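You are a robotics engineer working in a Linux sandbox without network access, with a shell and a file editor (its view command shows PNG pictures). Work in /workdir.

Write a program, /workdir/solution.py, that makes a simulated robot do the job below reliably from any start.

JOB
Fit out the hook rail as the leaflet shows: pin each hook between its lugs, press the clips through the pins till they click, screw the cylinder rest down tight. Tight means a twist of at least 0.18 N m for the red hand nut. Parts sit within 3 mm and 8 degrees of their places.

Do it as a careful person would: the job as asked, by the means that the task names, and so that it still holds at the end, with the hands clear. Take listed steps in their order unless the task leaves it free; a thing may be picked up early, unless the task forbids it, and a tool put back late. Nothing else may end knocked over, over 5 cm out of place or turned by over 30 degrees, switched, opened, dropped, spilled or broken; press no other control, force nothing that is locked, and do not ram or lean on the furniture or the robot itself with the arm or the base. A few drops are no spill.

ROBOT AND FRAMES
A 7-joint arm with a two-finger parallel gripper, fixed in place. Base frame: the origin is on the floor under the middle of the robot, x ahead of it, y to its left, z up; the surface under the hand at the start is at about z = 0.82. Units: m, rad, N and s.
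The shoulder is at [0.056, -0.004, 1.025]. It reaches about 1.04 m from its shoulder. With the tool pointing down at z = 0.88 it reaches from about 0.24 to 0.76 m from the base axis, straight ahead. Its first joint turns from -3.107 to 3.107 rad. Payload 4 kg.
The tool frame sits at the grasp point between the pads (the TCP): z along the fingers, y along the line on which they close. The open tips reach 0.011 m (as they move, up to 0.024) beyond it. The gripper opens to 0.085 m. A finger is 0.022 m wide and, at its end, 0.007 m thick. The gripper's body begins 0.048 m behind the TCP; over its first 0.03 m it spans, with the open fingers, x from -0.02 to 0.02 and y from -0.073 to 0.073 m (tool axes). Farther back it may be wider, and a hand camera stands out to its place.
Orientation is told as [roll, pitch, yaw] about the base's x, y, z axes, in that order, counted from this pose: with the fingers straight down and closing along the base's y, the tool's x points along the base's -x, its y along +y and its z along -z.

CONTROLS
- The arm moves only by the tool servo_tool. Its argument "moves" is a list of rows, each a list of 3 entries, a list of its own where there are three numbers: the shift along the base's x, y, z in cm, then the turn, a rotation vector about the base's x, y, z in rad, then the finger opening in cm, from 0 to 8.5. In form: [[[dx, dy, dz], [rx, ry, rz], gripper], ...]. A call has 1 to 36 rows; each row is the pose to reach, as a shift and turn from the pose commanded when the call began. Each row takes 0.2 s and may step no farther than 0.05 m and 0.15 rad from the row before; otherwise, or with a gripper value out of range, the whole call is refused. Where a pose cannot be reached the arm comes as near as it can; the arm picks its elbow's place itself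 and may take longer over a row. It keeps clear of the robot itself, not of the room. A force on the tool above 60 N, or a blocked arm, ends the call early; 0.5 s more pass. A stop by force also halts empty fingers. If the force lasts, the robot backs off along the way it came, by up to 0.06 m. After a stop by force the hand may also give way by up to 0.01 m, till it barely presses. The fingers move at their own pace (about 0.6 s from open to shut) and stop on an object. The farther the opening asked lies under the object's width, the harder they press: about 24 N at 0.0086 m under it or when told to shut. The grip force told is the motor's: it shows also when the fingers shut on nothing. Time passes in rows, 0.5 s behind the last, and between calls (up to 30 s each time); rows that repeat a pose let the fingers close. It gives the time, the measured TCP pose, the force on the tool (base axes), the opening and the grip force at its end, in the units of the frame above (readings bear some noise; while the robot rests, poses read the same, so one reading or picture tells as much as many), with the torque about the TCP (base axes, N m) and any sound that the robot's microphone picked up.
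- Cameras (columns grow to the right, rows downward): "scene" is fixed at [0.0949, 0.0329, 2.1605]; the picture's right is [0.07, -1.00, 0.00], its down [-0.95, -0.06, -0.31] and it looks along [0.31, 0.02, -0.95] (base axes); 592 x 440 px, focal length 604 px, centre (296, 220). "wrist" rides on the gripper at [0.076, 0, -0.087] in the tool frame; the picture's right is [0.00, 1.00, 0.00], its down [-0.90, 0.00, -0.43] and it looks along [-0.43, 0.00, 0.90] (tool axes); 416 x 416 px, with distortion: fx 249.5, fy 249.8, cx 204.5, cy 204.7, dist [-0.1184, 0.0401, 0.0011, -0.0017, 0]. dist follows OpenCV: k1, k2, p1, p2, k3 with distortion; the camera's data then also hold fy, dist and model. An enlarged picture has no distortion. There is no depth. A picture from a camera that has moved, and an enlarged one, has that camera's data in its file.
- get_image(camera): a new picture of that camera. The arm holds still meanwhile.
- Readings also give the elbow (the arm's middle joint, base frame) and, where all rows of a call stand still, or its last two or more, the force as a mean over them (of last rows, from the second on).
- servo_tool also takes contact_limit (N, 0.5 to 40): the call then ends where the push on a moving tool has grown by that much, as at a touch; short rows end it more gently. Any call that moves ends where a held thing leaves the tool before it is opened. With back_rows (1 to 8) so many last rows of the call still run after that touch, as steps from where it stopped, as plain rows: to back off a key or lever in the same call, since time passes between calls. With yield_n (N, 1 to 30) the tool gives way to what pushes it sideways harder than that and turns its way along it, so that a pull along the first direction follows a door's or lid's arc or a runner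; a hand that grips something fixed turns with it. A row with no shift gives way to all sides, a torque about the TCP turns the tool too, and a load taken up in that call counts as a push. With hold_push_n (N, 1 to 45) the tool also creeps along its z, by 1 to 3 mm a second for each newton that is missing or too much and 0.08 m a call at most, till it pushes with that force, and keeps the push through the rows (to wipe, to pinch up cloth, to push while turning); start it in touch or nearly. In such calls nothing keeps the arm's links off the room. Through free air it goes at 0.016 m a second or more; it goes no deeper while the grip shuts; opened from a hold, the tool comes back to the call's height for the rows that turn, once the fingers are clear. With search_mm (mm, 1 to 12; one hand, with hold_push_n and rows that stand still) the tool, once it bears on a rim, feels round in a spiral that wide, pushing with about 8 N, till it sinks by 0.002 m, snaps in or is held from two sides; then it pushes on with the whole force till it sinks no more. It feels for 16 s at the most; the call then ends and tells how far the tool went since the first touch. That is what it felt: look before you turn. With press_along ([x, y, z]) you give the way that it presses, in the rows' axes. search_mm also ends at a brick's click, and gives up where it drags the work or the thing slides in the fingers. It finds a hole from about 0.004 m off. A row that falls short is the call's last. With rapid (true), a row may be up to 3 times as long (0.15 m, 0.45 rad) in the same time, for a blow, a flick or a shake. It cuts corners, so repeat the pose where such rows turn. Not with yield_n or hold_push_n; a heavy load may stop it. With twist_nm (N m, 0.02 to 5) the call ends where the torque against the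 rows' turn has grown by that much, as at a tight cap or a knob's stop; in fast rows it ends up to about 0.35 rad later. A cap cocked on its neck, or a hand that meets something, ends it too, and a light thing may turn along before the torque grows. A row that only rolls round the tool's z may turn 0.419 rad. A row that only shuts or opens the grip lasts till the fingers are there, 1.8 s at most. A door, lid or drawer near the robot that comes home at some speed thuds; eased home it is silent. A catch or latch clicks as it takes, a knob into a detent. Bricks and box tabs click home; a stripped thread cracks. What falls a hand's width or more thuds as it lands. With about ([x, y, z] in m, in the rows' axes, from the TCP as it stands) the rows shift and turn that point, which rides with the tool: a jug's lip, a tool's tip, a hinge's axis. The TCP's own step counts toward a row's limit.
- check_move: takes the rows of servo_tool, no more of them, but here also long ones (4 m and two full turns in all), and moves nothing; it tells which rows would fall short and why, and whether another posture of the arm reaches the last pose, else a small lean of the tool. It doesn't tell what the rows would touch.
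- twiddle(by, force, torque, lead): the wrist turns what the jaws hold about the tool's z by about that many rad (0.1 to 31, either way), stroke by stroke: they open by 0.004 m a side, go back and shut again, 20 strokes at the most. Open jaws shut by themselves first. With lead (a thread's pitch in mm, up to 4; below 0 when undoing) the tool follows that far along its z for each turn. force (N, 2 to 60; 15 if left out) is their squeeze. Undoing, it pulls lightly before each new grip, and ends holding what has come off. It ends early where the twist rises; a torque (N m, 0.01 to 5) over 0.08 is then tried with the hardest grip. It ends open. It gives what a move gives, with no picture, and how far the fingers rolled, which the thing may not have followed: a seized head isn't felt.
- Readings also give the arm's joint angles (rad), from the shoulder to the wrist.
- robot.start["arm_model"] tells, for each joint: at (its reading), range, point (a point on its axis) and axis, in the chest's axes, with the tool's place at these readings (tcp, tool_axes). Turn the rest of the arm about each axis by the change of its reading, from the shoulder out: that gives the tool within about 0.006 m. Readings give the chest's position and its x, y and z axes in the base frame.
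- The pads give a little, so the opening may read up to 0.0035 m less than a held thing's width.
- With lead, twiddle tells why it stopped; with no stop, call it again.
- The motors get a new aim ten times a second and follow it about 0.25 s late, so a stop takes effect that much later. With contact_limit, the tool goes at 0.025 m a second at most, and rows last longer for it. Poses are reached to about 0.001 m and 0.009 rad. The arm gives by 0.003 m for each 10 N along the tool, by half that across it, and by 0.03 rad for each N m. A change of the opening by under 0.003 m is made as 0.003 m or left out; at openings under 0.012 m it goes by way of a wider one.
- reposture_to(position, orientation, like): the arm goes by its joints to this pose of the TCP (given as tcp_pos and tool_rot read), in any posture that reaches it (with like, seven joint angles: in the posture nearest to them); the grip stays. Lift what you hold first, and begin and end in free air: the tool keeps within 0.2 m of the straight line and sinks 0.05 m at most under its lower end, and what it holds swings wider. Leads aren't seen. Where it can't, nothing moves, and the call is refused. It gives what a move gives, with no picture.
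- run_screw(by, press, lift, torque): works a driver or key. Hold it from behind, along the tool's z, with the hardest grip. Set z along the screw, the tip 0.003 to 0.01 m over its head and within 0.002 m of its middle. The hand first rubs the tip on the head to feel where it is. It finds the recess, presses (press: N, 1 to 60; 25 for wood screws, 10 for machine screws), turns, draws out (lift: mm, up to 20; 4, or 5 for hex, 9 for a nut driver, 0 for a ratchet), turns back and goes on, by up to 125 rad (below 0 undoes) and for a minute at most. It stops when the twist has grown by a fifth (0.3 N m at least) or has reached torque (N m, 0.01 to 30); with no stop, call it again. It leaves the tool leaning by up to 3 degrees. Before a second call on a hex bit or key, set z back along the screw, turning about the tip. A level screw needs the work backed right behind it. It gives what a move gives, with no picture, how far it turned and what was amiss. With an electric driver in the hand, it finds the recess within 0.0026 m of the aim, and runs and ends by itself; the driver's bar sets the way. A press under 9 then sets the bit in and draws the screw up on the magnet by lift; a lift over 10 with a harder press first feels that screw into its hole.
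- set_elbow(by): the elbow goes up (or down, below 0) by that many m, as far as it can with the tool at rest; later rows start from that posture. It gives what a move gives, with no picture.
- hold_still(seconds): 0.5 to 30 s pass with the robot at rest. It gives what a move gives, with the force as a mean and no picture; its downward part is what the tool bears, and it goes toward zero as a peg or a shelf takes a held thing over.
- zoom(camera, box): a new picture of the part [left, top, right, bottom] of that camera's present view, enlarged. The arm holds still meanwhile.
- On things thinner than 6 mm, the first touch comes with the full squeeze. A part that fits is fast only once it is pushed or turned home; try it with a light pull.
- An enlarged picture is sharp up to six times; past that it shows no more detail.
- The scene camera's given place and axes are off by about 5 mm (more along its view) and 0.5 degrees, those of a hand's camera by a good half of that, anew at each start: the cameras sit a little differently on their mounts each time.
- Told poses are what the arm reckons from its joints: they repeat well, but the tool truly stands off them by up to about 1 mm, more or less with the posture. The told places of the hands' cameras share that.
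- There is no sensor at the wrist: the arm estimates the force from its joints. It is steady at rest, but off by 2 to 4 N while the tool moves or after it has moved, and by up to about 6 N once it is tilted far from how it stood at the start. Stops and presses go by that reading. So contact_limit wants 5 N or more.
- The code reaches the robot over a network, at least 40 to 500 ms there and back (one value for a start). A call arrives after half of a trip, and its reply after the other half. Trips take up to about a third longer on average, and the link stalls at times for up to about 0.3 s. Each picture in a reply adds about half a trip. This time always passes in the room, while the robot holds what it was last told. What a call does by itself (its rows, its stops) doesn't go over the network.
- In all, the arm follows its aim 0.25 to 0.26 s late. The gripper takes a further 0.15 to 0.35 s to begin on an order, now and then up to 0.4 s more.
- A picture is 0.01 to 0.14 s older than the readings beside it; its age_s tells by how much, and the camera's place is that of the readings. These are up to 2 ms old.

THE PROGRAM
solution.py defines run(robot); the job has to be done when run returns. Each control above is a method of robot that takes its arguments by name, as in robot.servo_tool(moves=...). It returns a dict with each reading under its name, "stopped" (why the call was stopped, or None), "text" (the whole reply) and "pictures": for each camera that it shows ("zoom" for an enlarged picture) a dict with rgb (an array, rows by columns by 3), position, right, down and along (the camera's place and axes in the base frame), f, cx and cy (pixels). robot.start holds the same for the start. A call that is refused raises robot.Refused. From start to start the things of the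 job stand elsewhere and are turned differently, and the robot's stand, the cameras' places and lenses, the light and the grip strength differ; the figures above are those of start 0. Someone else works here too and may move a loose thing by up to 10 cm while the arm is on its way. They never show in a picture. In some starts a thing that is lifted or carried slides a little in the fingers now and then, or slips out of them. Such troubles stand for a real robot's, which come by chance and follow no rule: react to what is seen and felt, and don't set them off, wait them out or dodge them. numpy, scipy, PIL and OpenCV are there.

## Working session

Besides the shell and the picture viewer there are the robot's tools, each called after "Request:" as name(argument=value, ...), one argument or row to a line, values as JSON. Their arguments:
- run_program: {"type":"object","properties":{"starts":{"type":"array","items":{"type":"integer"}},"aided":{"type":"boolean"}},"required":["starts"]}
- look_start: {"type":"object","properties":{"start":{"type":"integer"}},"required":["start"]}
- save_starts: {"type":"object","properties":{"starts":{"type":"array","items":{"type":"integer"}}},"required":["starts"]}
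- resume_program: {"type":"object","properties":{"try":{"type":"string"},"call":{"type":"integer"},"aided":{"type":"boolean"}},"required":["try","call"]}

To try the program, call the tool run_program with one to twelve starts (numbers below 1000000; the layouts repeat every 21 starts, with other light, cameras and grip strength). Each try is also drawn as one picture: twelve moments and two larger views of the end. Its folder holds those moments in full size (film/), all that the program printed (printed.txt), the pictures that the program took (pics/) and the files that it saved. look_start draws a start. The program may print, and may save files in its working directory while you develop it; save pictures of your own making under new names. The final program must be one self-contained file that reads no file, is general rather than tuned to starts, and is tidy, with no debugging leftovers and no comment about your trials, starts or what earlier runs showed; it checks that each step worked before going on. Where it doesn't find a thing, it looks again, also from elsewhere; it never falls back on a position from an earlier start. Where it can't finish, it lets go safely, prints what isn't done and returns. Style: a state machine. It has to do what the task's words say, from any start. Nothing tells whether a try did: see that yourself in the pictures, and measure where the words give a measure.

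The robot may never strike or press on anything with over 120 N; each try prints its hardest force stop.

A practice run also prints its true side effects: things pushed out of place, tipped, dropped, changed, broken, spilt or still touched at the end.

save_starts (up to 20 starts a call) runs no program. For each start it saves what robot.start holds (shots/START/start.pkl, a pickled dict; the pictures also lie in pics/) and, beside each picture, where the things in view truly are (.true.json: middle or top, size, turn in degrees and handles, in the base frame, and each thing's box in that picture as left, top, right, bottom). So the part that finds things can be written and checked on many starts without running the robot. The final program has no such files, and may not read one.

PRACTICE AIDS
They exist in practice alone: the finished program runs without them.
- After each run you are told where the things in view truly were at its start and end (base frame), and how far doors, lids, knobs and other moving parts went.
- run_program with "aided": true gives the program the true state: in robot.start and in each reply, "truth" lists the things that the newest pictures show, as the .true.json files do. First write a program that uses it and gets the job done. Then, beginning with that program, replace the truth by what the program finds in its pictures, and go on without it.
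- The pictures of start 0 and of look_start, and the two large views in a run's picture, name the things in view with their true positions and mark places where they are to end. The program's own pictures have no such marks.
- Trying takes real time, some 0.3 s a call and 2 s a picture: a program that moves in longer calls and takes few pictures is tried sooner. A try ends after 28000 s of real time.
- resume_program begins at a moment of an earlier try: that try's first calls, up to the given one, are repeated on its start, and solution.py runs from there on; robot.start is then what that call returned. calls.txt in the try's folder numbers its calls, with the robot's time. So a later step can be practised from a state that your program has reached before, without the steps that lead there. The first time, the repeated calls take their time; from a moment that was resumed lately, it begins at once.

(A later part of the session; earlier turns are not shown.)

```bash
cd /workdir; cat dev/a_core.py dev/b_models.py
```

```text
from functools import lru_cache
from itertools import islice, product

import cv2
import numpy as np
from scipy.optimize import least_squares
from scipy.spatial.transform import Rotation

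MM = 1e-3
DEG = np.pi / 180
X, Y, Z = np.eye(3)


# ---------------------------------------------------------------- poses (4 x 4 matrices)

def shift(x=0.0, y=0.0, z=0.0):
    T = np.eye(4)
    T[:3, 3] = x, y, z
    return T


def turn(vector):
    T = np.eye(4)
    T[:3, :3] = Rotation.from_rotvec(vector).as_matrix()
    return T


def mm(x=0.0, y=0.0, z=0.0):
    return shift(x * MM, y * MM, z * MM)


def placed(x, y, z, yaw):
    return shift(x, y, z) @ turn(Z * yaw)


def inv(T):
    return np.linalg.inv(T)


def apply(T, points):
    return np.asarray(points) @ T[:3, :3].T + T[:3, 3]


def rotvec(T):
    return Rotation.from_matrix(T[:3, :3]).as_rotvec()


def nudge(d):
    """The pose of a small shift d[:3] and turn d[3:]."""
    return shift(*d[:3]) @ turn(d[3:])


def offset(A, B):
    """Shift and turn that lead from pose A to pose B, in the axes of A."""
    D = inv(A) @ B
    return np.r_[D[:3, 3], rotvec(D)]


def heading(T):
    return np.arctan2(T[1, 0], T[0, 0])


def unit(v):
    return v / (np.linalg.norm(v, axis=-1, keepdims=True) + 1e-12)


def spread(x, y, z, roll, pitch, yaw):
    """Standard deviations of a pose, given in mm and degrees."""
    return np.array([x * MM, y * MM, z * MM, roll * DEG, pitch * DEG, yaw * DEG])


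# ---------------------------------------------------------------- solids (built in mm, as lists of faces)

def face(loop, normal=None):
    loop = np.asarray(loop, float)
    if normal is None:
        normal = unit(np.cross(loop - loop[0], np.roll(loop, -1, 0) - loop[0]).sum(0))
    return loop, np.asarray(normal, float)


def arc(cx, cy, r, start=0.0, stop=360.0, n=24):
    t = np.linspace(start, stop, n, endpoint=abs(stop - start) < 360) * DEG
    return [(cx + r * np.cos(a), cy + r * np.sin(a)) for a in t]


def skin(rings, caps=True):
    """Faces between successive closed rings of points; each ring runs counter-clockwise about the way onward."""
    rings = np.asarray(rings, float)
    n = rings.shape[1]
    faces = [face([a[i], a[(i + 1) % n], b[(i + 1) % n], b[i]])
             for a, b in zip(rings, rings[1:]) for i in range(n)]
    return faces + ([face(rings[0][::-1]), face(rings[-1])] if caps else [])


def lift(outline, axis, level):
    """Points of an outline in the plane across an axis (0: y, z; 1: z, x; 2: x, y)."""
    points = np.c_[np.full(len(outline), float(level)), np.asarray(outline, float)]
    return np.roll(points, axis, axis=1)


def prism(outline, axis, low, high, holes=()):
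    faces = []
    for k, loop in enumerate([outline, *holes]):
        loop = np.asarray(loop, float)
        if (cv2.contourArea(loop.astype(np.float32), True) > 0) == (k > 0):
            loop = loop[::-1]
        a, b = lift(loop, axis, low), lift(loop, axis, high)
        faces += skin([a, b], False) + [face(a[::-1], -np.eye(3)[axis]), face(b, np.eye(3)[axis])]
    return faces


def rectangle(x0, x1, y0, y1):
    return [(x0, y0), (x1, y0), (x1, y1), (x0, y1)]


def box(x0, x1, y0, y1, z0, z1):
    return prism(rectangle(x0, x1, y0, y1), 2, z0, z1)


def lathe(profile, axis, centre=(0, 0), n=24):
    return skin([lift(arc(*centre, r, n=n), axis, level) for level, r in profile])


def wire(path, radius, n=10):
    """A round wire along a path in the y, z plane."""
    points = lift(path, 0, 0)
    along = unit(np.diff(points, axis=0))
    along = unit(np.vstack([along[:1], along[:-1] + along[1:], along[-1:]]))
    ring = np.array(arc(0, 0, radius, n=n))
    return skin([p + ring[:, :1] * X + ring[:, 1:] * np.cross(t, X) for p, t in zip(points, along)])


def moved(faces, x=0.0, y=0.0, z=0.0, mirror=False):
    sign = np.array([-1.0 if mirror else 1.0, 1, 1])
    return [((loop + (x, y, z))[::int(sign[0])] * sign, normal * sign) for loop, normal in faces]


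class Model:
    """The edges of a solid, to be matched with pictures, and its triangles, which hide edges."""

    def __init__(self, faces, plain=()):
        edges, triangles = {}, []
        for loop, normal in faces:
            for a, b in zip(loop, np.roll(loop, -1, 0)):
                ka, kb = tuple(np.round(a, 3)), tuple(np.round(b, 3))
                if ka != kb:
                    edges.setdefault((min(ka, kb), max(ka, kb)), [a, b]).append(normal)
        for loop, normal in [*faces, *plain]:
            triangles += [(loop[0], a, b, normal) for a, b in zip(loop[1:], loop[2:])]
        edges = np.array([e[:4] for e in edges.values() if len(e) >= 4]).reshape(-1, 4, 3)
        self.a, self.b, self.n1, self.n2 = edges[:, 0] * MM, edges[:, 1] * MM, edges[:, 2], edges[:, 3]
        self.sharp = (self.n1 * self.n2).sum(1) < np.cos(38 * DEG)
        triangles = np.array(triangles)
        self.corners, self.normals = triangles[:, :3] * MM, triangles[:, 3]
        self.points = np.unique(self.corners.reshape(-1, 3), axis=0)
        self.centre = (self.points.min(0) + self.points.max(0)) / 2
        self.radius = np.linalg.norm(self.points - self.centre, axis=1).max()

    def edge_points(self, eye, step):
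        """Points along the edges that face the eye, their directions, and which of them are on the outline."""
        f1, f2 = ((eye - self.a) * self.n1).sum(1) > 0, ((eye - self.a) * self.n2).sum(1) > 0
        keep = np.flatnonzero((f1 != f2) | (self.sharp & f1))
        way = self.b[keep] - self.a[keep]
        ends = np.cumsum(np.linalg.norm(way, axis=1))
        s = np.arange(step / 2, ends[-1], step)
        i = np.searchsorted(ends, s)
        along = unit(way[i])
        return self.b[keep][i] - along * (ends[i] - s)[:, None], along, (f1 != f2)[keep][i]

    def hides(self, eye, points):
        """Which of the points the solid hides from the eye. Fans of triangles count with their sign."""
        c = self.corners[((eye - self.corners[:, 0]) * self.normals).sum(1) > 0] - eye
        rays = (points - eye).astype(np.float32)
        sides = [np.cross(c[:, k], c[:, (k + 1) % 3]) for k in range(3)]
        volume = (sides[0] * c[:, 2]).sum(1)
        sign = np.sign(volume)
        u, v, w = (rays @ (s * sign[:, None]).T.astype(np.float32) for s in sides)
        nearer = 1 - 0.25 * MM / np.linalg.norm(rays, axis=1, keepdims=True)
        hit = (u > 0) & (v > 0) & (w > 0) & (np.abs(volume) < (u + v + w) * nearer)
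        return hit @ -sign > 0.5


# ---------------------------------------------------------------- pictures

class View:
    """A picture without distortion and the pose of its camera (axes: right, down, along)."""

    def __init__(self, picture, mount=np.eye(4)):
        self.f, self.centre = picture["f"], np.array([picture["cx"], picture["cy"]]) - PIXEL_ORIGIN
        self.rgb = np.ascontiguousarray(picture["rgb"])
        told = shift(*picture["position"])
        axes = np.array([picture["right"], picture["down"], picture["along"]]).T
        told[:3, :3] = Rotation.from_matrix(axes).as_matrix()
        self.told, self.pose = told, told @ mount
        self.size = np.array(self.rgb.shape[1::-1])
        self.tone = np.log(cv2.GaussianBlur(self.rgb.astype(np.float32), (0, 0), 0.9) + 25)
        self.occluders, self.explained = [], None

    @property
    def eye(self):
        return self.pose[:3, 3]

    def project(self, points):
        q = (np.asarray(points) - self.eye) @ self.pose[:3, :3]
        return q[..., :2] / np.maximum(q[..., 2:], 1e-3) * self.f + self.centre

    def ray(self, pixels):
        q = (np.asarray(pixels, float) - self.centre) / self.f
        return unit(np.concatenate([q, np.ones_like(q[..., :1])], -1) @ self.pose[:3, :3].T)

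    def on_level(self, pixels, z):
        d = self.ray(pixels)
        return self.eye + d * (z - self.eye[2]) / d[..., 2:]

    def inside(self, pixels, margin=3):
        return ((pixels > margin) & (pixels < self.size - 1 - margin)).all(-1)

    def pixel(self, point):
        """The width of a pixel at a point."""
        return max((point - self.eye) @ self.pose[:3, 2], 0.02) / self.f


PIXEL_ORIGIN = 0.5


def sample(image, pixels):
    grid = pixels.reshape(len(pixels), -1, 2).astype(np.float32)
    values = cv2.remap(image, grid, None, cv2.INTER_LINEAR, borderMode=cv2.BORDER_REPLICATE)
    return values.reshape(pixels.shape[:-1] + image.shape[2:])


def contrast(slope):
    """The size of steps in log colour; a step in hue counts twice."""
    grey = slope.mean(-1, keepdims=True)
    return np.sqrt(grey[..., 0] ** 2 + 4 * ((slope - grey) ** 2).mean(-1))


def strength_of(step):
    return step ** 2 / (step ** 2 + 0.045 ** 2)


class Outline:
    """The visible edge points of a model in a view, and how they move across their edges with its pose."""

    def __init__(self, view, model, T, others=(), gap=4.0):
        self.view = view
        eye = apply(inv(T), view.eye)
        nearest = apply(T, model.centre)
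        self.scale = view.pixel(nearest)
        local, along, rim = model.edge_points(eye, gap * self.scale)
        points = apply(T, local)
        pixels = view.project(points)
        tangent = view.project(points + along @ T[:3, :3].T * 0.1 * MM) - pixels
        keep = np.flatnonzero(view.inside(pixels) & (np.linalg.norm(tangent, axis=1) * self.scale > 0.025 * MM))
        for solid, S in [(model, T), *others, *view.occluders]:
            if len(keep):
                keep = keep[~solid.hides(apply(inv(S), view.eye), apply(inv(S), points[keep]))]
        self.local, self.points, self.pixels, self.rim = local[keep], points[keep], pixels[keep], rim[keep]
        self.tangent = unit(tangent[keep])
        self.normal = self.tangent[:, ::-1] * (1, -1)
        q = (self.points - view.eye) @ view.pose[:3, :3]
        inward = np.c_[self.normal, -(self.normal * q[:, :2]).sum(1) / q[:, 2]] * view.f / q[:, 2:]
        self.gradient = inward @ view.pose[:3, :3].T
        own = self.gradient @ T[:3, :3]
        self.jacobian = np.c_[own, np.cross(self.local, own)]

    def __len__(self):
        return len(self.points)

    def response(self, reach):
        """How much of an edge the picture has at each whole pixel across each point, from -reach to reach."""
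        across = np.arange(-reach - 1, reach + 2)[None, :, None] * self.normal[:, None]
        line = sum(sample(self.view.tone, self.pixels[:, None] + across + k * self.tangent[:, None])
                   for k in (-3, -1.5, 0, 1.5, 3)) / 5
        return contrast(line[:, 2:] - line[:, :-2])

    def peaks(self, reach):
        """Strength (0 to 1) and exact place of the edges found across each point."""
        r = self.response(reach + 1)
        left, mid, right = r[:, :-2], r[:, 1:-1], r[:, 2:]
        top = (mid > left) & (mid >= right)
        place = np.arange(-reach, reach + 1) + np.where(top, (right - left) / (4 * mid - 2 * left - 2 * right + 1e-9), 0)
        if self.view.explained is not None:
            top = top * (1 - 0.75 * sample(self.view.explained, self.pixels[:, None] + place[..., None] * self.normal[:, None]))
        return top * strength_of(mid), place


def covariance(sigma, frame=np.eye(4)):
    """The covariance of a pose whose errors are independent about a frame that rides with it."""
    A = np.kron(np.eye(2), frame[:3, :3])
    A[:3, 3:] = np.cross(frame[:3, 3], frame[:3, :3].T).T
    return (A * sigma ** 2) @ A.T


class Fit:
    """The pose near a guess at which a model's edges best match the pictures.

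    quality is the share of its visible edges that the pictures bear out, and count their number.
    """

    def __init__(self, views, model, guess, prior, others=(), starts=100, rounds=3):
        prior = covariance(prior) if prior.ndim == 1 else prior
        self.pose, self.covariance, self.quality, self.count = guess, prior, 0.0, 0
        self.information = np.linalg.inv(prior)
        random = np.random.default_rng(0)
        for k in range(rounds):
            outlines = [Outline(v, model, self.pose, others) for v in views]
            outlines = [o for o in outlines if len(o) > 3]
            if not outlines:
                self.quality, self.count = 0.0, 0
                return
            root = np.linalg.cholesky(prior) / 3.5 ** k
            steps = random.normal(size=(max(starts >> 2 * k, 1), 6)) @ root.T
            steps[0] = 0
            self.pose = self.pose @ nudge(self.descend(outlines, root, steps, offset(self.pose, guess)))

    def descend(self, outlines, root, steps, mean):
        """Runs many trial steps downhill on the edges found, and returns the best."""
        J = np.vstack([o.jacobian for o in outlines])
        width = np.linalg.norm(J @ root, axis=1)
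        reach = int(min(2.5 * np.percentile(width, 90), 110)) + 5
        strength, place = (np.vstack(a) for a in zip(*(o.peaks(reach) for o in outlines)))
        best = np.argsort(-strength, axis=1)[:, :3 + reach // 8]
        strength, place = (np.take_along_axis(a, best, 1).astype(np.float32) for a in (strength, place))
        pairs = (J[:, :, None] * J[:, None]).reshape(-1, 36)
        for share in (0.45, 0.35, 0.25, 0.17, 0.1, 0.05, 0.02, 0, 0):
            blur = np.maximum(width * share, 1.1).astype(np.float32)
            miss = place - (steps @ J.T).astype(np.float32)[..., None]
            weight = strength * np.exp(-0.5 * (miss / blur[:, None]) ** 2)
            match = weight.max(2)
            miss = (weight ** 2 * miss).sum(2) / ((weight ** 2).sum(2) + 1e-12)
            weight = match / (4 * blur ** 2)
            H = (weight @ pairs).reshape(-1, 6, 6) + self.information
            pull = (weight * miss) @ J + (mean - steps) @ self.information
            steps = steps + np.linalg.solve(H, pull[..., None])[..., 0]
        k = np.argmax(match.sum(1) / 4 - 0.5 * ((steps - mean) @ self.information * (steps - mean)).sum(1))
        self.quality, self.count, self.covariance = float(match[k].mean()), len(J), np.linalg.inv(H[k])
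        return steps[k]


# ---------------------------------------------------------------- the kit and the hand (mm)
# Rail: origin on the table under the stud, x to the right, y to the back. Hooks: origin in the eye, x along
# its hole, open toward -y. Pin: origin under the head, x toward the tip, the flat toward -z. Clip: origin at
# the straight leg's end, the wavy leg toward +y. Rest and nut: origin at the foot of the hole.

TABLE = 0.82
RAIL_TOP, PIN_LEVEL, STUD_TOP = 66.0, 79.0, 82.9
LUG_CENTRE, LUG_GAP, LUG_OUTER = 104.9, 6.95, 11.05
PIN_LENGTH, HEAD_LENGTH, HEAD_RADIUS, HEAD_FLAT, SHANK_RADIUS, CROSS_HOLE = 42.75, 9.8, 11.0, 6.95, 5.0, 30.75
REST_THICKNESS, NUT_HEIGHT = 3.9, 20.0


class Shape:
    """A model to find in pictures, and boxes (x0, x1, y0, y1, z0, z1, optionally a pose) to keep clear of."""

    def __init__(self, faces, boxes, plain=()):
        self.model = Model(faces, plain)
        limits = np.array([b[:6] for b in boxes], float).reshape(-1, 3, 2) * MM
        self.halves = np.abs(limits[..., 1] - limits[..., 0]) / 2
        self.boxes = np.array([(b[6] if len(b) > 6 else np.eye(4)) @ shift(*c) for b, c in zip(boxes, limits.mean(2))])


def both_sides(boxes):
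    return [*boxes, *((-b[1], -b[0], *b[2:]) for b in boxes)]


def rail_shape():
    top, c, gap, outer = RAIL_TOP, LUG_CENTRE, LUG_GAP, LUG_OUTER
    plate = [(-14.45, top), (16.55, top), (16.55, 91), (-6.1, 91), (-11.45, 88.6), (-14.45, 83.1)]
    hole = [arc(0, PIN_LEVEL, 5.55)]
    blocks = [(c - gap, c + gap, 13.55, 16.55, top, 90.99), (15.85, 19.55, -13.75, 13.75, top, 69.05),
              (135.9, 167.6, -49.7, 49.7, 0, 11.5), (135.8, 165.2, 16.2, 28.75, 11.5, 57.5),
              (135.8, 165.2, -28.75, -16.2, 11.5, 57.5)]
    half = prism(plate, 0, c - outer, c - gap, hole) + prism(plate, 0, c + gap, c + outer, hole)
    half += prism([(top, c + outer), (71.45, c + outer), (71.45, 124), (top, 131)], 1, -11, 11)
    half += [f for b in blocks for f in box(*b)]
    shelf = (-19.9, 19.9, -35.7, -16.35, 62.9, 65.65)
    tube = (arc(13.75, 63.05, 2.95, 0, 90, 4) + arc(-13.75, 63.05, 2.95, 90, 180, 4)
            + arc(-13.75, 37.05, 2.95, 180, 270, 4) + arc(13.75, 37.05, 2.95, 270, 360, 4))
    faces = (half + moved(half, mirror=True) + prism(tube, 0, -168.9, 168.9) + box(*shelf)
             + lathe([(top, 4.03), (STUD_TOP - 1.4, 4.03), (STUD_TOP, 2.9)], 2))
    blocks += [(c - outer, c - gap, -14.5, 16.6, top, 91), (c + gap, c + outer, -14.5, 16.6, top, 91),
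               (c + outer, 124, -11, 11, top, 71.5), (124, 128, -11, 11, top, 70),
               (136, 167, -17, 17, 0, 35), (147, 156, -44, 44, 11, 15)]
    return Shape(faces, both_sides(blocks) + [shelf, (-170, 170, -16.7, 16.7, 34, top), (-4, 4, -4, 4, top, STUD_TOP)])


def hook_shape(stem, strap, boxes):
    eye = [(stem + 4, 13), (9, 13), (13, 9), (13, -13), (-13, -13), (-13, 9), (-9, 13), (stem, 13)]
    return Shape(prism(eye + strap, 0, -6, 6, [arc(0, 0, 5.5)]), [(-6, 6, *b) for b in [(-13, 13, -13, 13), *boxes]])


def pin_shape():
    cut = np.degrees(np.arcsin(HEAD_FLAT / HEAD_RADIUS))
    faces = prism(arc(0, 0, HEAD_RADIUS, -cut, 180 + cut, 22), 0, -HEAD_LENGTH, 0)
    faces += lathe([(0, SHANK_RADIUS), (39, SHANK_RADIUS), (PIN_LENGTH, 3.1)], 0)
    ring = np.array(arc(CROSS_HOLE, 0, 2.25, n=12))
    mouth = np.c_[ring, np.sqrt(SHANK_RADIUS ** 2 - ring[:, 1] ** 2) + 0.05]
    faces += skin([mouth - (0, 0, 0.02), mouth]) + skin([mouth * (1, 1, -1), (mouth - (0, 0, 0.02)) * (1, 1, -1)])
    return Shape(faces, [(-HEAD_LENGTH, 0, -10.5, 10.5, -HEAD_FLAT, 10), (0, PIN_LENGTH, -4.5, 4.5, -4.5, 4.5)])


CLIP_PATH = [(0, 0.4), (0, 37.8), *arc(9.45, 37.8, 9.45, 165, -45, 11), (10.6, 26.3), (3.4, 20.2), (6.0, 14.6), (6.4, 10.9),
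             (4.8, 6.8), (7.8, 0.4)]


def rest_shape():
    plate = [(-15, -32.4), (15, -32.4), (15, 11), (11, 15), (-11, 15), (-15, 11)]
    band = arc(0, -182.4, 150, 66.3, 113.7, 17) + arc(0, -182.4, 147, 113.7, 66.3, 17)
    pieces = [(-12.6, 12.6, 146.6, 150, 0, 16, mm(y=-182.4) @ turn(Z * a * DEG)) for a in (-19, -9.5, 0, 9.5, 19)]
    return Shape(prism(plate, 2, 0, REST_THICKNESS, [arc(0, 0, 4.2)]) + prism(band, 2, 0, 15.9),
                 [(-15, 15, -32.4, 15, 0, REST_THICKNESS), *pieces])


def nut_shape():
    t = np.arange(48) * np.pi / 24
    lobes = 14.15 + np.cos(6 * t)
    rings = [np.c_[(lobes - d) * np.cos(t), (lobes - d) * np.sin(t), np.full(48, z)]
             for d, z in [(1.7, 8.2), (0.5, 8.7), (0, 9.9), (0, 18.3), (0.5, 19.5), (1.7, NUT_HEIGHT)]]
    faces = skin(rings) + lathe([(0, 8.3), (8.2, 8.3)], 2)
    faces += prism(arc(0, 0, 5.4), 2, NUT_HEIGHT, NUT_HEIGHT + 0.05, [arc(0, 0, 4.25)])
    return Shape(faces, [(-8, 8, -8, 8, 0, 8), *((-8, 8, -13.3, 13.3, 8, NUT_HEIGHT, turn(Z * a * DEG)) for a in (0, 60, 120))])


POCKETS = (33.0, -33.0)
CRADLES, SLOTS = (-55.0, 0.0), (-25.0, 31.0)


def hook_block_shape():
    base = (-64.85, 64.85, -31.9, 31.9, 0, 7)
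    faces, boxes = box(*base), [base]
    for x in POCKETS:
        faces += moved(prism(rectangle(-14.8, 14.8, -20, 20), 2, 7, 17.1, [rectangle(-7.3, 7.3, -14.3, 14.3)]), x)
        boxes += [(x - 14.8, x + 14.8, -20, 20, 7, 17.1)]
    return Shape(faces, boxes)


def pin_block_shape():
    base = (-84.9, 84.9, -54.9, 54.9, 0, 7.3)
    faces, boxes = box(*base), [base]
    fork = [(7.3, -11.9), (23.7, -11.9), (23.7, -5.7), (17.7, -5.7), (17.7, 5.7), (23.7, 5.7), (23.7, 11.9), (7.3, 11.9)]
    for x in CRADLES:
        boxes += [(x - 11.7, x + 11.7, -30.2, -21.2, 7.3, 16)]
        faces += box(*boxes[-1])
        for y in (-12.2, 13.8):
            faces += moved(prism(fork, 1, y - 2.9, y + 2.9), x)
            boxes += [(x - 11.9, x + 11.9, y - 2.9, y + 2.9, 7.3, 23.7)]
    for y in SLOTS:
        faces += moved(prism(rectangle(-10, 10, -12, 12), 2, 7.3, 24.6, [rectangle(-1.9, 1.9, -5.7, 5.7)]), 55, y)
        boxes += [(45, 65, y - 12, y + 12, 7.3, 24.6)]
    return Shape(faces, boxes)


RAIL = rail_shape()
SHEET = turn(X * 60 * DEG)
LEAFLET = Shape([(apply(SHEET, loop) + (0, 0, 5), apply(SHEET, normal)) for loop, normal in box(-210, 210, 0, 297, -3, 0)],
                [(-215, 215, -2, 305, -60, 8, SHEET), (-215, 215, 20, 200, 0, 20)])
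CYLINDER_HOOK = hook_shape(1, arc(-12.95, 59.9, 13.95, 0, 180, 9) + [(-26.9, 44), (-30.9, 44)]
                           + arc(-12.95, 59.9, 17.95, 180, 0, 9), [(1, 5, 13, 60), (-31, -27, 44, 60), (-31, 5, 60, 78)])
HOSE_HOOK = hook_shape(2, arc(-4, 29.85, 6, 0, 90, 4) + arc(-18, 45.9, 10.05, 270, 180, 4) + [(-28.05, 61.85), (-24, 61.85)]
                       + arc(-18, 45.9, 6, 180, 270, 4) + arc(-4, 29.85, 10, 90, 0, 4),
                       [(2, 6, 13, 36), (-26, 4, 35, 41), (-28, -24, 40, 62)])
PIN = pin_shape()
CLIP = Shape(wire(CLIP_PATH, 1.19), [(-1.2, 1.2, -1.2, 9, -0.5, 26), (-1.2, 1.2, -1.2, 19.9, 26, 48.5)])
REST, NUT = rest_shape(), nut_shape()
HOOK_BLOCK, PIN_BLOCK = hook_block_shape(), pin_block_shape()

CAMERA = mm(76.2, 0, -86.0) @ turn(Z * 90 * DEG) @ turn(X * -25.5 * DEG)


def reach_of_tips(opening):
    """How far the finger tips reach beyond the TCP at an opening (both in mm)."""
    return np.sqrt(57.15 ** 2 - (opening / 2 - 4.9) ** 2) - 32.2


OPEN_PADS = Model([f for a, b, tip in [(42.63, 44.1, 8.1), (44.1, 49.25, 8.11)] for y in ((a, b), (-b, -a))
                   for f in box(-10.9, 10.9, *y, -25.6, tip)])


@lru_cache(maxsize=None)
def hand_shape(opening):
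    """The hand in the tool frame at an opening in mm. The pads look 3.5 mm shorter than they reach."""
    w, tip = opening / 2, reach_of_tips(opening)

    def fingers(end):
        one = [(-11, 11, w, w + 6.6, tip - 37.5, end), (-8, 8, w + 6.6, w + 13.7, tip - 40.5, tip - 6.5),
               (-19.5, 19.5, min(w, 6 + w / 2), w + 15, -80, tip - 39.5), (-14, 14, w + 6, w + 35, tip - 63.5, tip - 38.5),
               (-14, 14, 20, 73, -95, tip - 61.5)]
        return one + [(*b[:2], -b[3], -b[2], *b[4:]) for b in one] + [(-20, 20, -40, 40, -78, -48)]

    behind = [(-38, 38, -42, 42, -135, -76), (38, 107, -18, 18, -127, -71), (-59, -38, -20, 20, -135, -78),
              (-42, 88, -48, 48, -200, -126), (-50, 50, -50, 50, -330, -200)]
    return Shape([f for b in fingers(tip - 3.5) for f in box(*b)], fingers(tip) + behind)
```

```bash
cd /workdir; cat dev/d_find.py
```

```text
# ---------------------------------------------------------------- finding things from above
# A finish tells how a thing's log colour differs from what lies round it; None stands for any difference.

WOOD, STEEL, RED, GOLD, PAPER = np.array([[11, -11, 0], [-5, 0, 5], [2.2, -2.2, 0], [3, 1, -4], [-7, 0, 7]])


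def covered(view, solids):
    """The pixels that the hand and the given solids (model, pose) cover."""
    mask = np.zeros(view.rgb.shape[:2], np.uint8)
    for model, T in [*view.occluders, *solids]:
        for triangle in np.clip(view.project(apply(T, model.corners)), -2e4, 2e4).round().astype(np.int32):
            cv2.fillConvexPoly(mask, triangle, 1)
    return cv2.dilate(mask, np.ones((3, 3), np.uint8)) > 0


def rim_pairs(model, lie, count=36):
    """Pairs of points just inside and outside the outline of a lying model, seen from above."""
    reach = np.clip(model.radius / 14, 2.5 * MM, 12 * MM)
    up = lie[2, :3]
    eye = model.centre + up * 5 + 0.01
    points, along, _ = model.edge_points(eye, model.radius / 60)
    across = unit(np.cross(along, up))
    points, across = np.vstack([points, points]), np.vstack([across, -across])
    seen = ~model.hides(eye, points + up * 0.5 * MM)

    def within(distance):
        return model.hides(eye, points + across * distance + unit(points - eye) * 0.5)

    rim = np.flatnonzero(seen & within(-0.8 * MM) & ~within(0.6 * MM) & ~within(reach))
    depth = np.where(within(-reach) & within(-reach * 1.5), reach, 1.2 * MM)
    rim = rim[np.linspace(0, len(rim) - 1, count).astype(int)]
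    return apply(lie, np.array([points - across * depth[:, None], points + across * reach])[:, rim]), reach


def search(view, model, lie, finish, hidden, count=3):
    """Likely poses, best first, of a model that lies on the table as `lie` does: a list of (score, pose)."""
    pairs, reach = rim_pairs(model, lie)
    middle = apply(lie, model.centre) * (1, 1, 0)
    pairs = (pairs - middle + Z * TABLE).astype(np.float32)
    pixel = view.pixel(view.on_level(view.size / 2, TABLE))
    step = max(reach, 1.5 * pixel)
    yaws = np.arange(0, 2 * np.pi, min(1.5 * step / model.radius, 20 * DEG))
    grid = np.mgrid[0:view.size[0]:step / pixel, 0:view.size[1]:step / pixel].reshape(2, -1).T
    grid = grid[view.ray(grid)[:, 2] < -0.5]
    spots = view.on_level(grid, TABLE + apply(lie, model.centre)[2])[:, :2]
    axes = view.pose[:3, :3].astype(np.float32)

    def rate(trials, image, points):
        c, s = np.cos(trials[:, 2:, None]), np.sin(trials[:, 2:, None])
        x = c * points[..., 0] - s * points[..., 1] + trials[:, :1, None] - np.float32(view.eye[0])
        y = s * points[..., 0] + c * points[..., 1] + trials[:, 1:2, None] - np.float32(view.eye[1])
        z = points[..., 2] - np.float32(view.eye[2])
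        u, v, depth = (x * a[0] + y * a[1] + z * a[2] for a in axes.T)
        column, row = (np.clip(q / depth * view.f + float(o) + 1.5, 0, n + 1).astype(np.int32)
                       for q, o, n in zip((u, v), view.centre, view.size))
        values = image[row, column]
        return np.nan_to_num(np.clip(values[:, 0] - values[:, 1], 0, 1), nan=0.3).mean(1)

    if finish is None:
        change = view.tone - np.log(cv2.medianBlur(view.rgb, int(20 * MM / pixel) * 2 + 1).astype(np.float32) + 25)
        likeness = np.minimum(np.hypot(change.mean(2) / 0.17, (change[..., 0] - change[..., 2]) / 0.1), 1.5)
    else:
        likeness = view.tone @ finish.astype(np.float32)
    soft, sharp = (np.pad(np.where(hidden, np.nan, cv2.GaussianBlur(likeness, (0, 0), blur)), 1, constant_values=np.nan)
                   for blur in (0.35 * step / pixel, 0.4))
    trials = np.c_[np.tile(spots, (len(yaws), 1)), np.repeat(yaws, len(spots))].astype(np.float32)
    scores = np.concatenate([rate(part, soft, pairs[:, ::3]) for part in np.array_split(trials, len(yaws))])
    trials = trials[np.argsort(-scores)[:6000]]
    trials = trials[np.argsort(-rate(trials, soft, pairs))[:300]]
    random, size = np.random.default_rng(0), np.array([step, step, step / model.radius])
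    for share in (0.5, 0.4, 0.3, 0.2, 0.1):
        moves = random.normal(size=(len(trials), 16, 3)) * size * share
        moves[:, 0] = 0
        near = (trials[:, None] + moves).astype(np.float32)
        scores = rate(near.reshape(-1, 3), sharp, pairs).reshape(len(trials), -1)
        trials, scores = near[np.arange(len(near)), scores.argmax(1)], scores.max(1)
    found = []
    while len(found) < count and scores.max() > 0.45:
        x, y, yaw = best = trials[scores.argmax()].astype(float)
        found.append((float(scores.max()), placed(x, y, TABLE, yaw) @ shift(*-middle) @ lie))
        scores[(np.linalg.norm(trials[:, :2] - best[:2], axis=1) < model.radius / 2) & (np.cos(trials[:, 2] - yaw) > 0)] = 0
    return found


# ---------------------------------------------------------------- finding a thing that has fallen anyhow

def edge_maps(tone):
    """The steps in a picture across each of eight directions."""
    maps, (v, u) = [], np.mgrid[-5:6, -5:6]
    for a in np.arange(8) * np.pi / 8:
        across, along = u * np.cos(a) + v * np.sin(a), v * np.cos(a) - u * np.sin(a)
        kernel = across * np.exp(-across ** 2 / 1.3 - along ** 2 / 9)
        maps.append(contrast(cv2.filter2D(tone, -1, 2 * kernel / (kernel * across).sum())))
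    return np.array(maps)


def new_edges(view, earlier, hidden, size):
    """Where a picture has edges that an earlier one from the same place had not: (length, pixel), longest first."""
    pixels = np.stack(np.meshgrid(*(np.arange(n) for n in view.size)), -1)
    old = edge_maps(sample(earlier.tone, earlier.project(view.on_level(pixels, TABLE + 20 * MM))))
    gain = (edge_maps(view.tone) - 1.4 * np.array([cv2.dilate(m, np.ones((5, 5), np.uint8)) for m in old])).max(0)
    fresh = np.clip(gain / 0.03 - 0.7, 0, 1) * (~hidden & view.inside(pixels, 8))
    pixel = view.pixel(view.on_level(view.size / 2, TABLE))
    blur = size / pixel / 2
    length, found = cv2.GaussianBlur(fresh, (0, 0), blur, borderType=cv2.BORDER_CONSTANT) * 2 * blur ** 2 * pixel, []
    while len(found) < 3 and length.max() > 6 * MM:
        peak = np.unravel_index(length.argmax(), length.shape)[::-1]
        found.append((length.max(), np.array(peak)))
        length[np.linalg.norm(pixels - peak, axis=2) < 3 * blur] = 0
    return found


def explain(view, solids):
    """Marks the edges in a picture that belong to known solids, so that no other thing is matched with them."""
    marks = np.zeros(view.rgb.shape[:2], np.float32)
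    for model, T in solids:
        others = [solid for solid in solids if solid[1] is not T]
        fit = Fit([view], model, T, spread(0.8, 0.8, 0.8, 0.2, 0.2, 0.4), others, 30, 2)
        for pixel in Outline(view, model, fit.pose, others, 2).pixels:
            cv2.circle(marks, pixel.round().astype(int).tolist(), 2, 1.0, -1)
    view.explained = marks


@lru_cache(maxsize=None)
def sides_of(model, count=200, each=48):
    """Directions all round a model; for each, points on the edges seen from there, their ways, and the edges' length."""
    k = np.arange(count) + 0.5
    height, angle = 1 - 2 * k / count, k * np.pi * (3 - np.sqrt(5))
    directions, sides = np.c_[np.sqrt(1 - height ** 2)[:, None] * np.c_[np.cos(angle), np.sin(angle)], height], []
    for direction in directions:
        eye = model.centre + direction * 0.22
        points, along, rim = model.edge_points(eye, model.radius / 40)
        weight = ~model.hides(eye, points) * np.linalg.norm(np.cross(along, direction), axis=1) * (0.5 + 0.5 * rim)
        chosen = np.searchsorted(np.cumsum(weight), (np.arange(each) + 0.5) / each * weight.sum())
        sides.append((points[chosen] - model.centre, along[chosen], weight.sum()))
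    return directions, *(np.array(column) for column in zip(*sides))


def attitudes(views, model, point, count=16):
    """Likely poses of a model near a point, however it is turned, by its edges in several pictures."""
    directions, points, ways, lengths = sides_of(model)
    ups = Rotation.from_rotvec(unit(np.cross(directions, Z)) * np.arccos(directions[:, 2:])).as_matrix()
    R = np.concatenate([turn(Z * a * DEG)[:3, :3] @ ups for a in range(0, 360, 12)])
    cell = max(model.radius / 12, 2 * MM)
    span = np.arange(-12, 13) * cell
    centres = point + np.stack(np.meshgrid(span, span, span), -1).reshape(-1, 3)
    centres = centres[centres[:, 2] > TABLE - cell]
    scores = np.zeros((len(R), len(centres)), np.float32)
    for view in views:
        maps, size = edge_maps(view.tone), cell / view.pixel(point)
        maps = strength_of(maps) * (maps > 0.88 * maps.max(0)) * (1 - view.explained)
        maps = [cv2.resize(cv2.dilate(m, np.ones((int(1.6 * size),) * 2, np.uint8)), None, fx=1 / size, fy=1 / size,
                           interpolation=cv2.INTER_AREA) for m in maps]
        moves = ((view.project(centres) - view.project(point)) / size).round().astype(int)
        reach = np.abs(moves).max()
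        maps = np.pad(np.array(maps) * 100, ((0, 0), (reach + 1,) * 2, (reach + 1,) * 2), constant_values=30).astype(np.int16)
        windows = np.lib.stride_tricks.sliding_window_view(maps, (2 * reach + 1,) * 2, (1, 2))
        side = (unit(view.eye - point) @ R @ directions.T).argmax(1)
        places = point + points[side] @ R.transpose(0, 2, 1)
        pixels = view.project(places)
        tangent = view.project(places + ways[side] @ R.transpose(0, 2, 1) * 0.1 * MM) - pixels
        bins = np.round(np.arctan2(-tangent[..., 0], tangent[..., 1]) / np.pi * 8).astype(int) % 8
        cells = np.clip((pixels + 0.5) // size + 1, 0, np.array(windows.shape[2:0:-1]) - 1).astype(int)
        total = sum(windows[bins[:, k], cells[:, k, 1], cells[:, k, 0]] for k in range(bins.shape[1]))
        share = total / np.float32(100 * bins.shape[1]) - np.float32(0.3)
        scores += (share * lengths[side, None, None].astype(np.float32))[:, moves[:, 1] + reach, moves[:, 0] + reach]
    depths = (R[:, 2] @ (model.points - model.centre).T).min(1)
    scores[centres[:, 2] + depths[:, None] < TABLE - 1.5 * cell] = -np.inf
    best, scores, found = scores.argmax(1), scores.max(1), []
    for _ in range(count):
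        k = scores.argmax()
        found.append(shift(*centres[best[k]]) @ turn(Rotation.from_matrix(R[k]).as_rotvec()) @ shift(*-model.centre))
        scores[(R * R[k]).sum((1, 2)) > 1 + 2 * np.cos(20 * DEG)] = -np.inf
    return found


# ---------------------------------------------------------------- things, and keeping clear of them

def lowest(shape, T):
    return apply(T, shape.model.points)[:, 2].min()


def lying(shape, pitch=0, roll=0):
    """The pose of a shape that is turned by so many degrees and then rests on the level zero."""
    T = turn(Y * pitch * DEG) @ turn(X * roll * DEG)
    return shift(z=-lowest(shape, T)) @ T


class Thing:
    """Something on the table.

    lies are the ways it can rest on the table, and rests the groups of ways in which it may be put down to be taken
    anew, best first. homes are its places in its holder, and pose is where it is (None while that is not known).
    """

    def __init__(self, name, shape, finish=None, lies=(np.eye(4),), rests=([np.eye(4)],), holder=None, homes=(), pose=None):
        self.name, self.shape, self.finish, self.lies, self.rests = name, shape, finish, lies, rests
        self.holder, self.homes = holder, homes
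        self.pose, self.last_seen = pose, None
        self.misses = []
        self.fitted = False

    @property
    def centre(self):
        return apply(self.pose, self.shape.model.centre)

    def lose(self):
        if self.pose is not None:
            self.last_seen, self.pose = self.centre, None


class Obstacles:
    def __init__(self, things, floor=TABLE):
        self.floor = floor
        self.boxes = np.concatenate([np.zeros((0, 4, 4))] + [t.pose @ t.shape.boxes for t in things])
        self.halves = np.concatenate([np.zeros((0, 3))] + [t.shape.halves for t in things])
        self.extents = (np.abs(self.boxes[:, :3, :3]) * self.halves[:, None]).sum(2)

    def first_hit(self, eye, ray):
        """Where a ray meets the obstacles or else the floor."""
        start, way = (np.einsum("ni,nij->nj", v, self.boxes[:, :3, :3]) for v in (eye - self.boxes[:, :3, 3], ray[None]))
        ends = np.sort([(side * self.halves - start) / (way + 1e-12) for side in (-1, 1)], axis=0)
        near, far = ends[0].max(1), ends[1].min(1)
        return eye + ray * min([(self.floor - eye[2]) / ray[2], *near[near < far]])

    def clearance(self, shape, T, floor=None, far=20 * MM):
        """How far a shape keeps from the obstacles and above a floor, up to `far`; below zero where it cuts them."""
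        boxes = T @ shape.boxes
        extents = (np.abs(boxes[:, :3, :3]) * shape.halves[:, None]).sum(2)
        least = min(far, (boxes[:, 2, 3] - extents[:, 2]).min() - (self.floor if floor is None else floor))
        apart = self.boxes[:, :3, 3] - boxes[:, None, :3, 3]
        i, j = np.nonzero((np.abs(apart) < extents[:, None] + self.extents + far).all(2))
        if not len(i):
            return least
        A, B = boxes[i, :3, :3], self.boxes[j, :3, :3]
        a, b = A.transpose(0, 2, 1), B.transpose(0, 2, 1)
        axes = unit(np.concatenate([a, b, np.cross(a[:, :, None], b[:, None]).reshape(-1, 9, 3)], 1))
        gaps = (np.abs(axes @ apart[i, j, :, None]) - np.abs(axes @ A) @ shape.halves[i, :, None]
                - np.abs(axes @ B) @ self.halves[j, :, None])
        return min(least, np.where(np.linalg.norm(axes, axis=2) > 0.5, gaps[..., 0], -1).max(1).min())
```

```bash
cd /workdir; cat dev/c_arm.py
```

```text
# ---------------------------------------------------------------- the arm

DOWN = np.diag([-1.0, 1.0, -1.0, 1.0])
HIGH = 1.21


class Trouble(Exception):
    """A step did not work; the state machine looks again and retries."""


class OutOfReach(Trouble):
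    """The arm fell short of a pose, as when it has wound itself up."""


class Kinematics:
    """The arm as an upper arm, a forearm and a hand, with the elbow straight up."""

    def __init__(self, start):
        model = start["arm_model"]
        chain = np.array([model["point"][k] for k in (1, 3, 5)] + [model["tcp"]]) + start["chest position"]
        self.shoulder, self.limits = chain[0], np.array(model["range"])
        self.upper, self.fore, self.hand = np.linalg.norm(np.diff(chain, axis=0), axis=1)

    def bearing(self, point):
        return np.arctan2(point[1] - self.shoulder[1], point[0] - self.shoulder[0])

    def joints(self, T):
        wrist = T[:3, 3] - self.hand * T[:3, 2]
        span = np.linalg.norm(wrist - self.shoulder)
        elbow = np.arccos(np.clip((span ** 2 - self.upper ** 2 - self.fore ** 2) / (2 * self.upper * self.fore), -1, 1))
        shoulder = (np.arccos((wrist[2] - self.shoulder[2]) / span)
                    - np.arctan2(self.fore * np.sin(elbow), self.upper + self.fore * np.cos(elbow)))
        R = turn(-Y * (shoulder + elbow)) @ turn(-Z * self.bearing(wrist)) @ T
        return np.array([self.bearing(wrist), shoulder, 0, elbow, -np.arctan2(R[1, 2], R[0, 2]),
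                         np.arccos(np.clip(R[2, 2], -1, 1)), np.arctan2(R[2, 1], R[2, 0])])

    def strain(self, T):
        """0 for a pose that the arm takes with ease, 1 or more for one that it cannot be trusted to reach."""
        q = self.joints(T)
        return max(0, (0.8 - q[3]) / 0.45, (q[3] - self.limits[3, 1] + 0.25) / 0.2, (q[5] - self.limits[5, 1] + 0.3) / 0.2,
                   (0.5 - q[5]) / 0.2, (0.13 - q[1]) / 0.1, abs(q[4]) - 0.8, min(abs(q[6]) - self.limits[6, 1] + 0.3, 0.3) * 2)


def twist(T):
    """The part of a rotation that is about the vertical."""
    return np.arctan2(T[1, 0] - T[0, 1], T[0, 0] + T[1, 1])


def wrap(angle):
    return (angle + np.pi) % (2 * np.pi) - np.pi


def between(A, B, step=0.045, turn_step=0.12, extra_turn=0.0):
    """Poses from A (left out) to B; the turn about the vertical is the short one, plus extra_turn."""
    spin = twist(B @ inv(A)) + extra_turn
    lean = rotvec(turn(-Z * spin) @ B @ inv(A))
    way = B[:3, 3] - A[:3, 3]
    n = int(np.ceil(max(np.linalg.norm(way) / step, np.hypot(spin, np.linalg.norm(lean)) / turn_step, 1e-6)))
    poses = []
    for t in np.arange(1, n + 1) / n:
        poses.append(turn(Z * spin * t) @ turn(lean * t) @ A)
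        poses[-1][:3, 3] = A[:3, 3] + way * t
    return poses


def looking_at(point, side, lean, distance, aside=10 * DEG):
    """The tool pose from which the camera sees a point from a distance.

    side is the compass direction from the tool to its camera, lean the angle of the sight line from straight
    down toward the fingers' side, aside the angle by which the point lies off the picture's middle, away from them.
    """
    T = turn(Z * (side + np.pi)) @ turn(Y * (25.5 * DEG - lean - aside)) @ DOWN
    sight = apply(turn(Z * (side + np.pi)) @ turn(-Y * lean), -Z)
    return shift(*(point - distance * sight - apply(T, CAMERA[:3, 3]))) @ T


class Arm:
    """Moves and pictures. Tool poses are kept in the frame of the wrist camera's readings."""

    def __init__(self, robot):
        self.robot, self.reading = robot, robot.start
        self.lens = robot.start["pictures"]["wrist"]
        self.bias, self.mount = np.zeros(3), np.eye(4)
        self.order = 85.0
        self.heard, self.owed = "", np.zeros(3)
        self.kinematics = Kinematics(robot.start)

    @property
    def pose(self):
        T = shift(*(self.reading["tcp_pos"] + self.bias))
        T[:3, :3] = Rotation.from_euler("xyz", self.reading["tool_rot"]).as_matrix()
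        return T @ DOWN

    @property
    def opening(self):
        return self.reading["opening"] / MM

    @property
    def force(self):
        return np.array(self.reading.get("mean force", self.reading["force"]))

    def call(self, name, **arguments):
        try:
            self.reading = getattr(self.robot, name)(**arguments)
        except self.robot.Refused as refusal:
            raise Trouble(f"{name} was refused: {refusal}") from None
        self.heard += str(self.reading.get("heard", ""))
        stopped = self.reading["stopped"] or next((key for key in self.reading if "out of reach" in key), None)
        return stopped and stopped.split(";")[0]

    def extra_turn(self, *path):
        """The whole turns to add to the short way along a path from here, so that the wrist stays within its range."""
        poses = [path[0]] + [T for A, B in zip(path, path[1:]) for T in between(A, B, 0.2, 0.5)]
        rolls = np.unwrap([self.reading["joint angles"][6]] + [self.kinematics.joints(T)[6] for T in poses])
        return 0.0 if abs(rolls[-1]) < np.pi + 0.15 else -2 * np.pi * np.sign(rolls[-1])

    def follow(self, poses, **options):
        """Runs along the poses and comes to rest; returns why the arm stopped early, if it did."""
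        for _ in range(len(poses) // 10 + 6):
            now = self.pose
            poses = between(now, poses[0], 0.049, 0.14) + poses[1:]
            turned = np.cumsum([np.linalg.norm(rotvec(a @ inv(b))) for a, b in zip(poses, [now] + poses)])
            n = min(34, int((turned < 2).sum()))
            batch, poses = poses[:n], poses[n:]
            rows = [[((T[:3, 3] - now[:3, 3]) * 100).tolist(), rotvec(T @ inv(now)).tolist(), self.order / 10]
                    for T in batch + batch[-1:] * (0 if poses else 2)]
            stopped = self.call("servo_tool", moves=rows, **options)
            self.owed = np.zeros(3) if stopped else self.owed + batch[-1][:3, 3] - self.pose[:3, 3]
            if stopped or not poses:
                return stopped
        return "out of reach"

    def glide(self, poses):
        stopped = self.follow(poses)
        if stopped:
            raise Trouble(f"the arm stopped ({stopped})")

    def ease(self):
        """Takes back most of the way that the arm was told to go but could not, so that it barely presses."""
        if np.linalg.norm(self.owed) > 2.5 * MM:
            self.follow([shift(*(-0.8 * self.owed)) @ self.pose])

    def move(self, goal, step=0.045, then=None):
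        """A straight move that has to arrive; given the pose that comes `then`, it may turn the long way round."""
        for turns in (self.extra_turn(self.pose, goal, then) if then is not None else 0.0, 0.0):
            stopped = self.follow(between(self.pose, goal, step, extra_turn=turns))
            error = offset(self.pose, goal)
            if stopped or np.linalg.norm(error[:3]) > 15 * MM:
                break
            if np.linalg.norm(error[:3]) < 4 * MM and np.linalg.norm(error[3:]) < 3 * DEG:
                self.owed = np.zeros(3)
                return
        if stopped and "out of reach" not in stopped:
            raise Trouble(f"the arm stopped ({stopped})")
        raise OutOfReach("the arm fell short")

    def aim(self, goal, way, point, tolerance):
        """Lines a point of the tool up with its place at the goal, across the way that it will go next.

        The arm ignores steps under a millimetre, so each correction is made with a short run-up.
        """
        way = unit(way)
        for _ in range(5):
            miss = apply(goal, point) - apply(self.pose, point)
            if np.linalg.norm(np.cross(miss, way)) < tolerance * MM and np.linalg.norm(offset(self.pose, goal)[3:]) < 0.8 * DEG:
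                return
            target = self.pose @ nudge(offset(self.pose, goal) * 0.85)
            self.glide([shift(*(-3 * MM * way)) @ target, target])

    def grip(self, opening):
        self.order, self.owed = float(np.clip(opening, 0, 85)), np.zeros(3)
        self.call("servo_tool", moves=[[[0, 0, 0], [0, 0, 0], self.order / 10]] * 4)

    def view(self, point, half):
        """An enlarged wrist picture of a point with `half` metres around it."""
        q = apply(inv(self.pose @ CAMERA @ self.mount), point)
        lens = self.lens
        size = np.array(lens["rgb"].shape[1::-1])
        slope = q[:2] / max(q[2], 0.02)
        k1, k2 = lens.get("dist", (0, 0))[:2]
        r2 = min(slope @ slope, 1.0)
        centre = slope * (1 + k1 * r2 + k2 * r2 ** 2) * lens["f"] + (lens["cx"], lens["cy"])
        reach = np.clip(half / max(q[2], 0.02) * lens["f"], size.min() / 12, size.min() / 2 - 0.1)
        centre = np.clip(centre, reach + 0.05, size - reach - 0.05)
        reply = self.robot.zoom(camera="wrist", box=np.r_[centre - reach, centre + reach].tolist())
        view = View(reply["pictures"]["zoom"], self.mount)
        view.tool, view.target = view.told @ inv(CAMERA), point
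        view.occluders = [(hand_shape(round(self.opening)).model, view.tool)]
        self.bias = view.tool[:3, 3] - self.reading["tcp_pos"]
        return view

    def reposture(self, goal):
        """Goes to a pose high above the table by the joints, into the plain elbow-up posture."""
        like = self.kinematics.joints(goal)
        angles = Rotation.from_matrix((goal @ DOWN)[:3, :3]).as_euler("xyz")
        self.call("reposture_to", position=(goal[:3, 3] - self.bias).tolist(), orientation=angles.tolist(), like=like.tolist())
        self.call("hold_still", seconds=0.5)

    def unwind(self):
        """Rises above everything, and there takes up the plain posture again."""
        bearing, here = self.kinematics.bearing(self.pose[:3, 3]), self.pose
        high = placed(0.52 * np.cos(bearing), 0.52 * np.sin(bearing), HIGH, bearing) @ DOWN
        self.follow(between(here, shift(z=max(HIGH - 0.15 - here[2, 3], 0.005)) @ here))
        self.follow(between(self.pose, shift(*(high[:3, 3] - self.pose[:3, 3])) @ self.pose))
        if self.pose[2, 3] < HIGH - 0.07:
            raise Trouble("the arm cannot rise")
        self.reposture(high)
```

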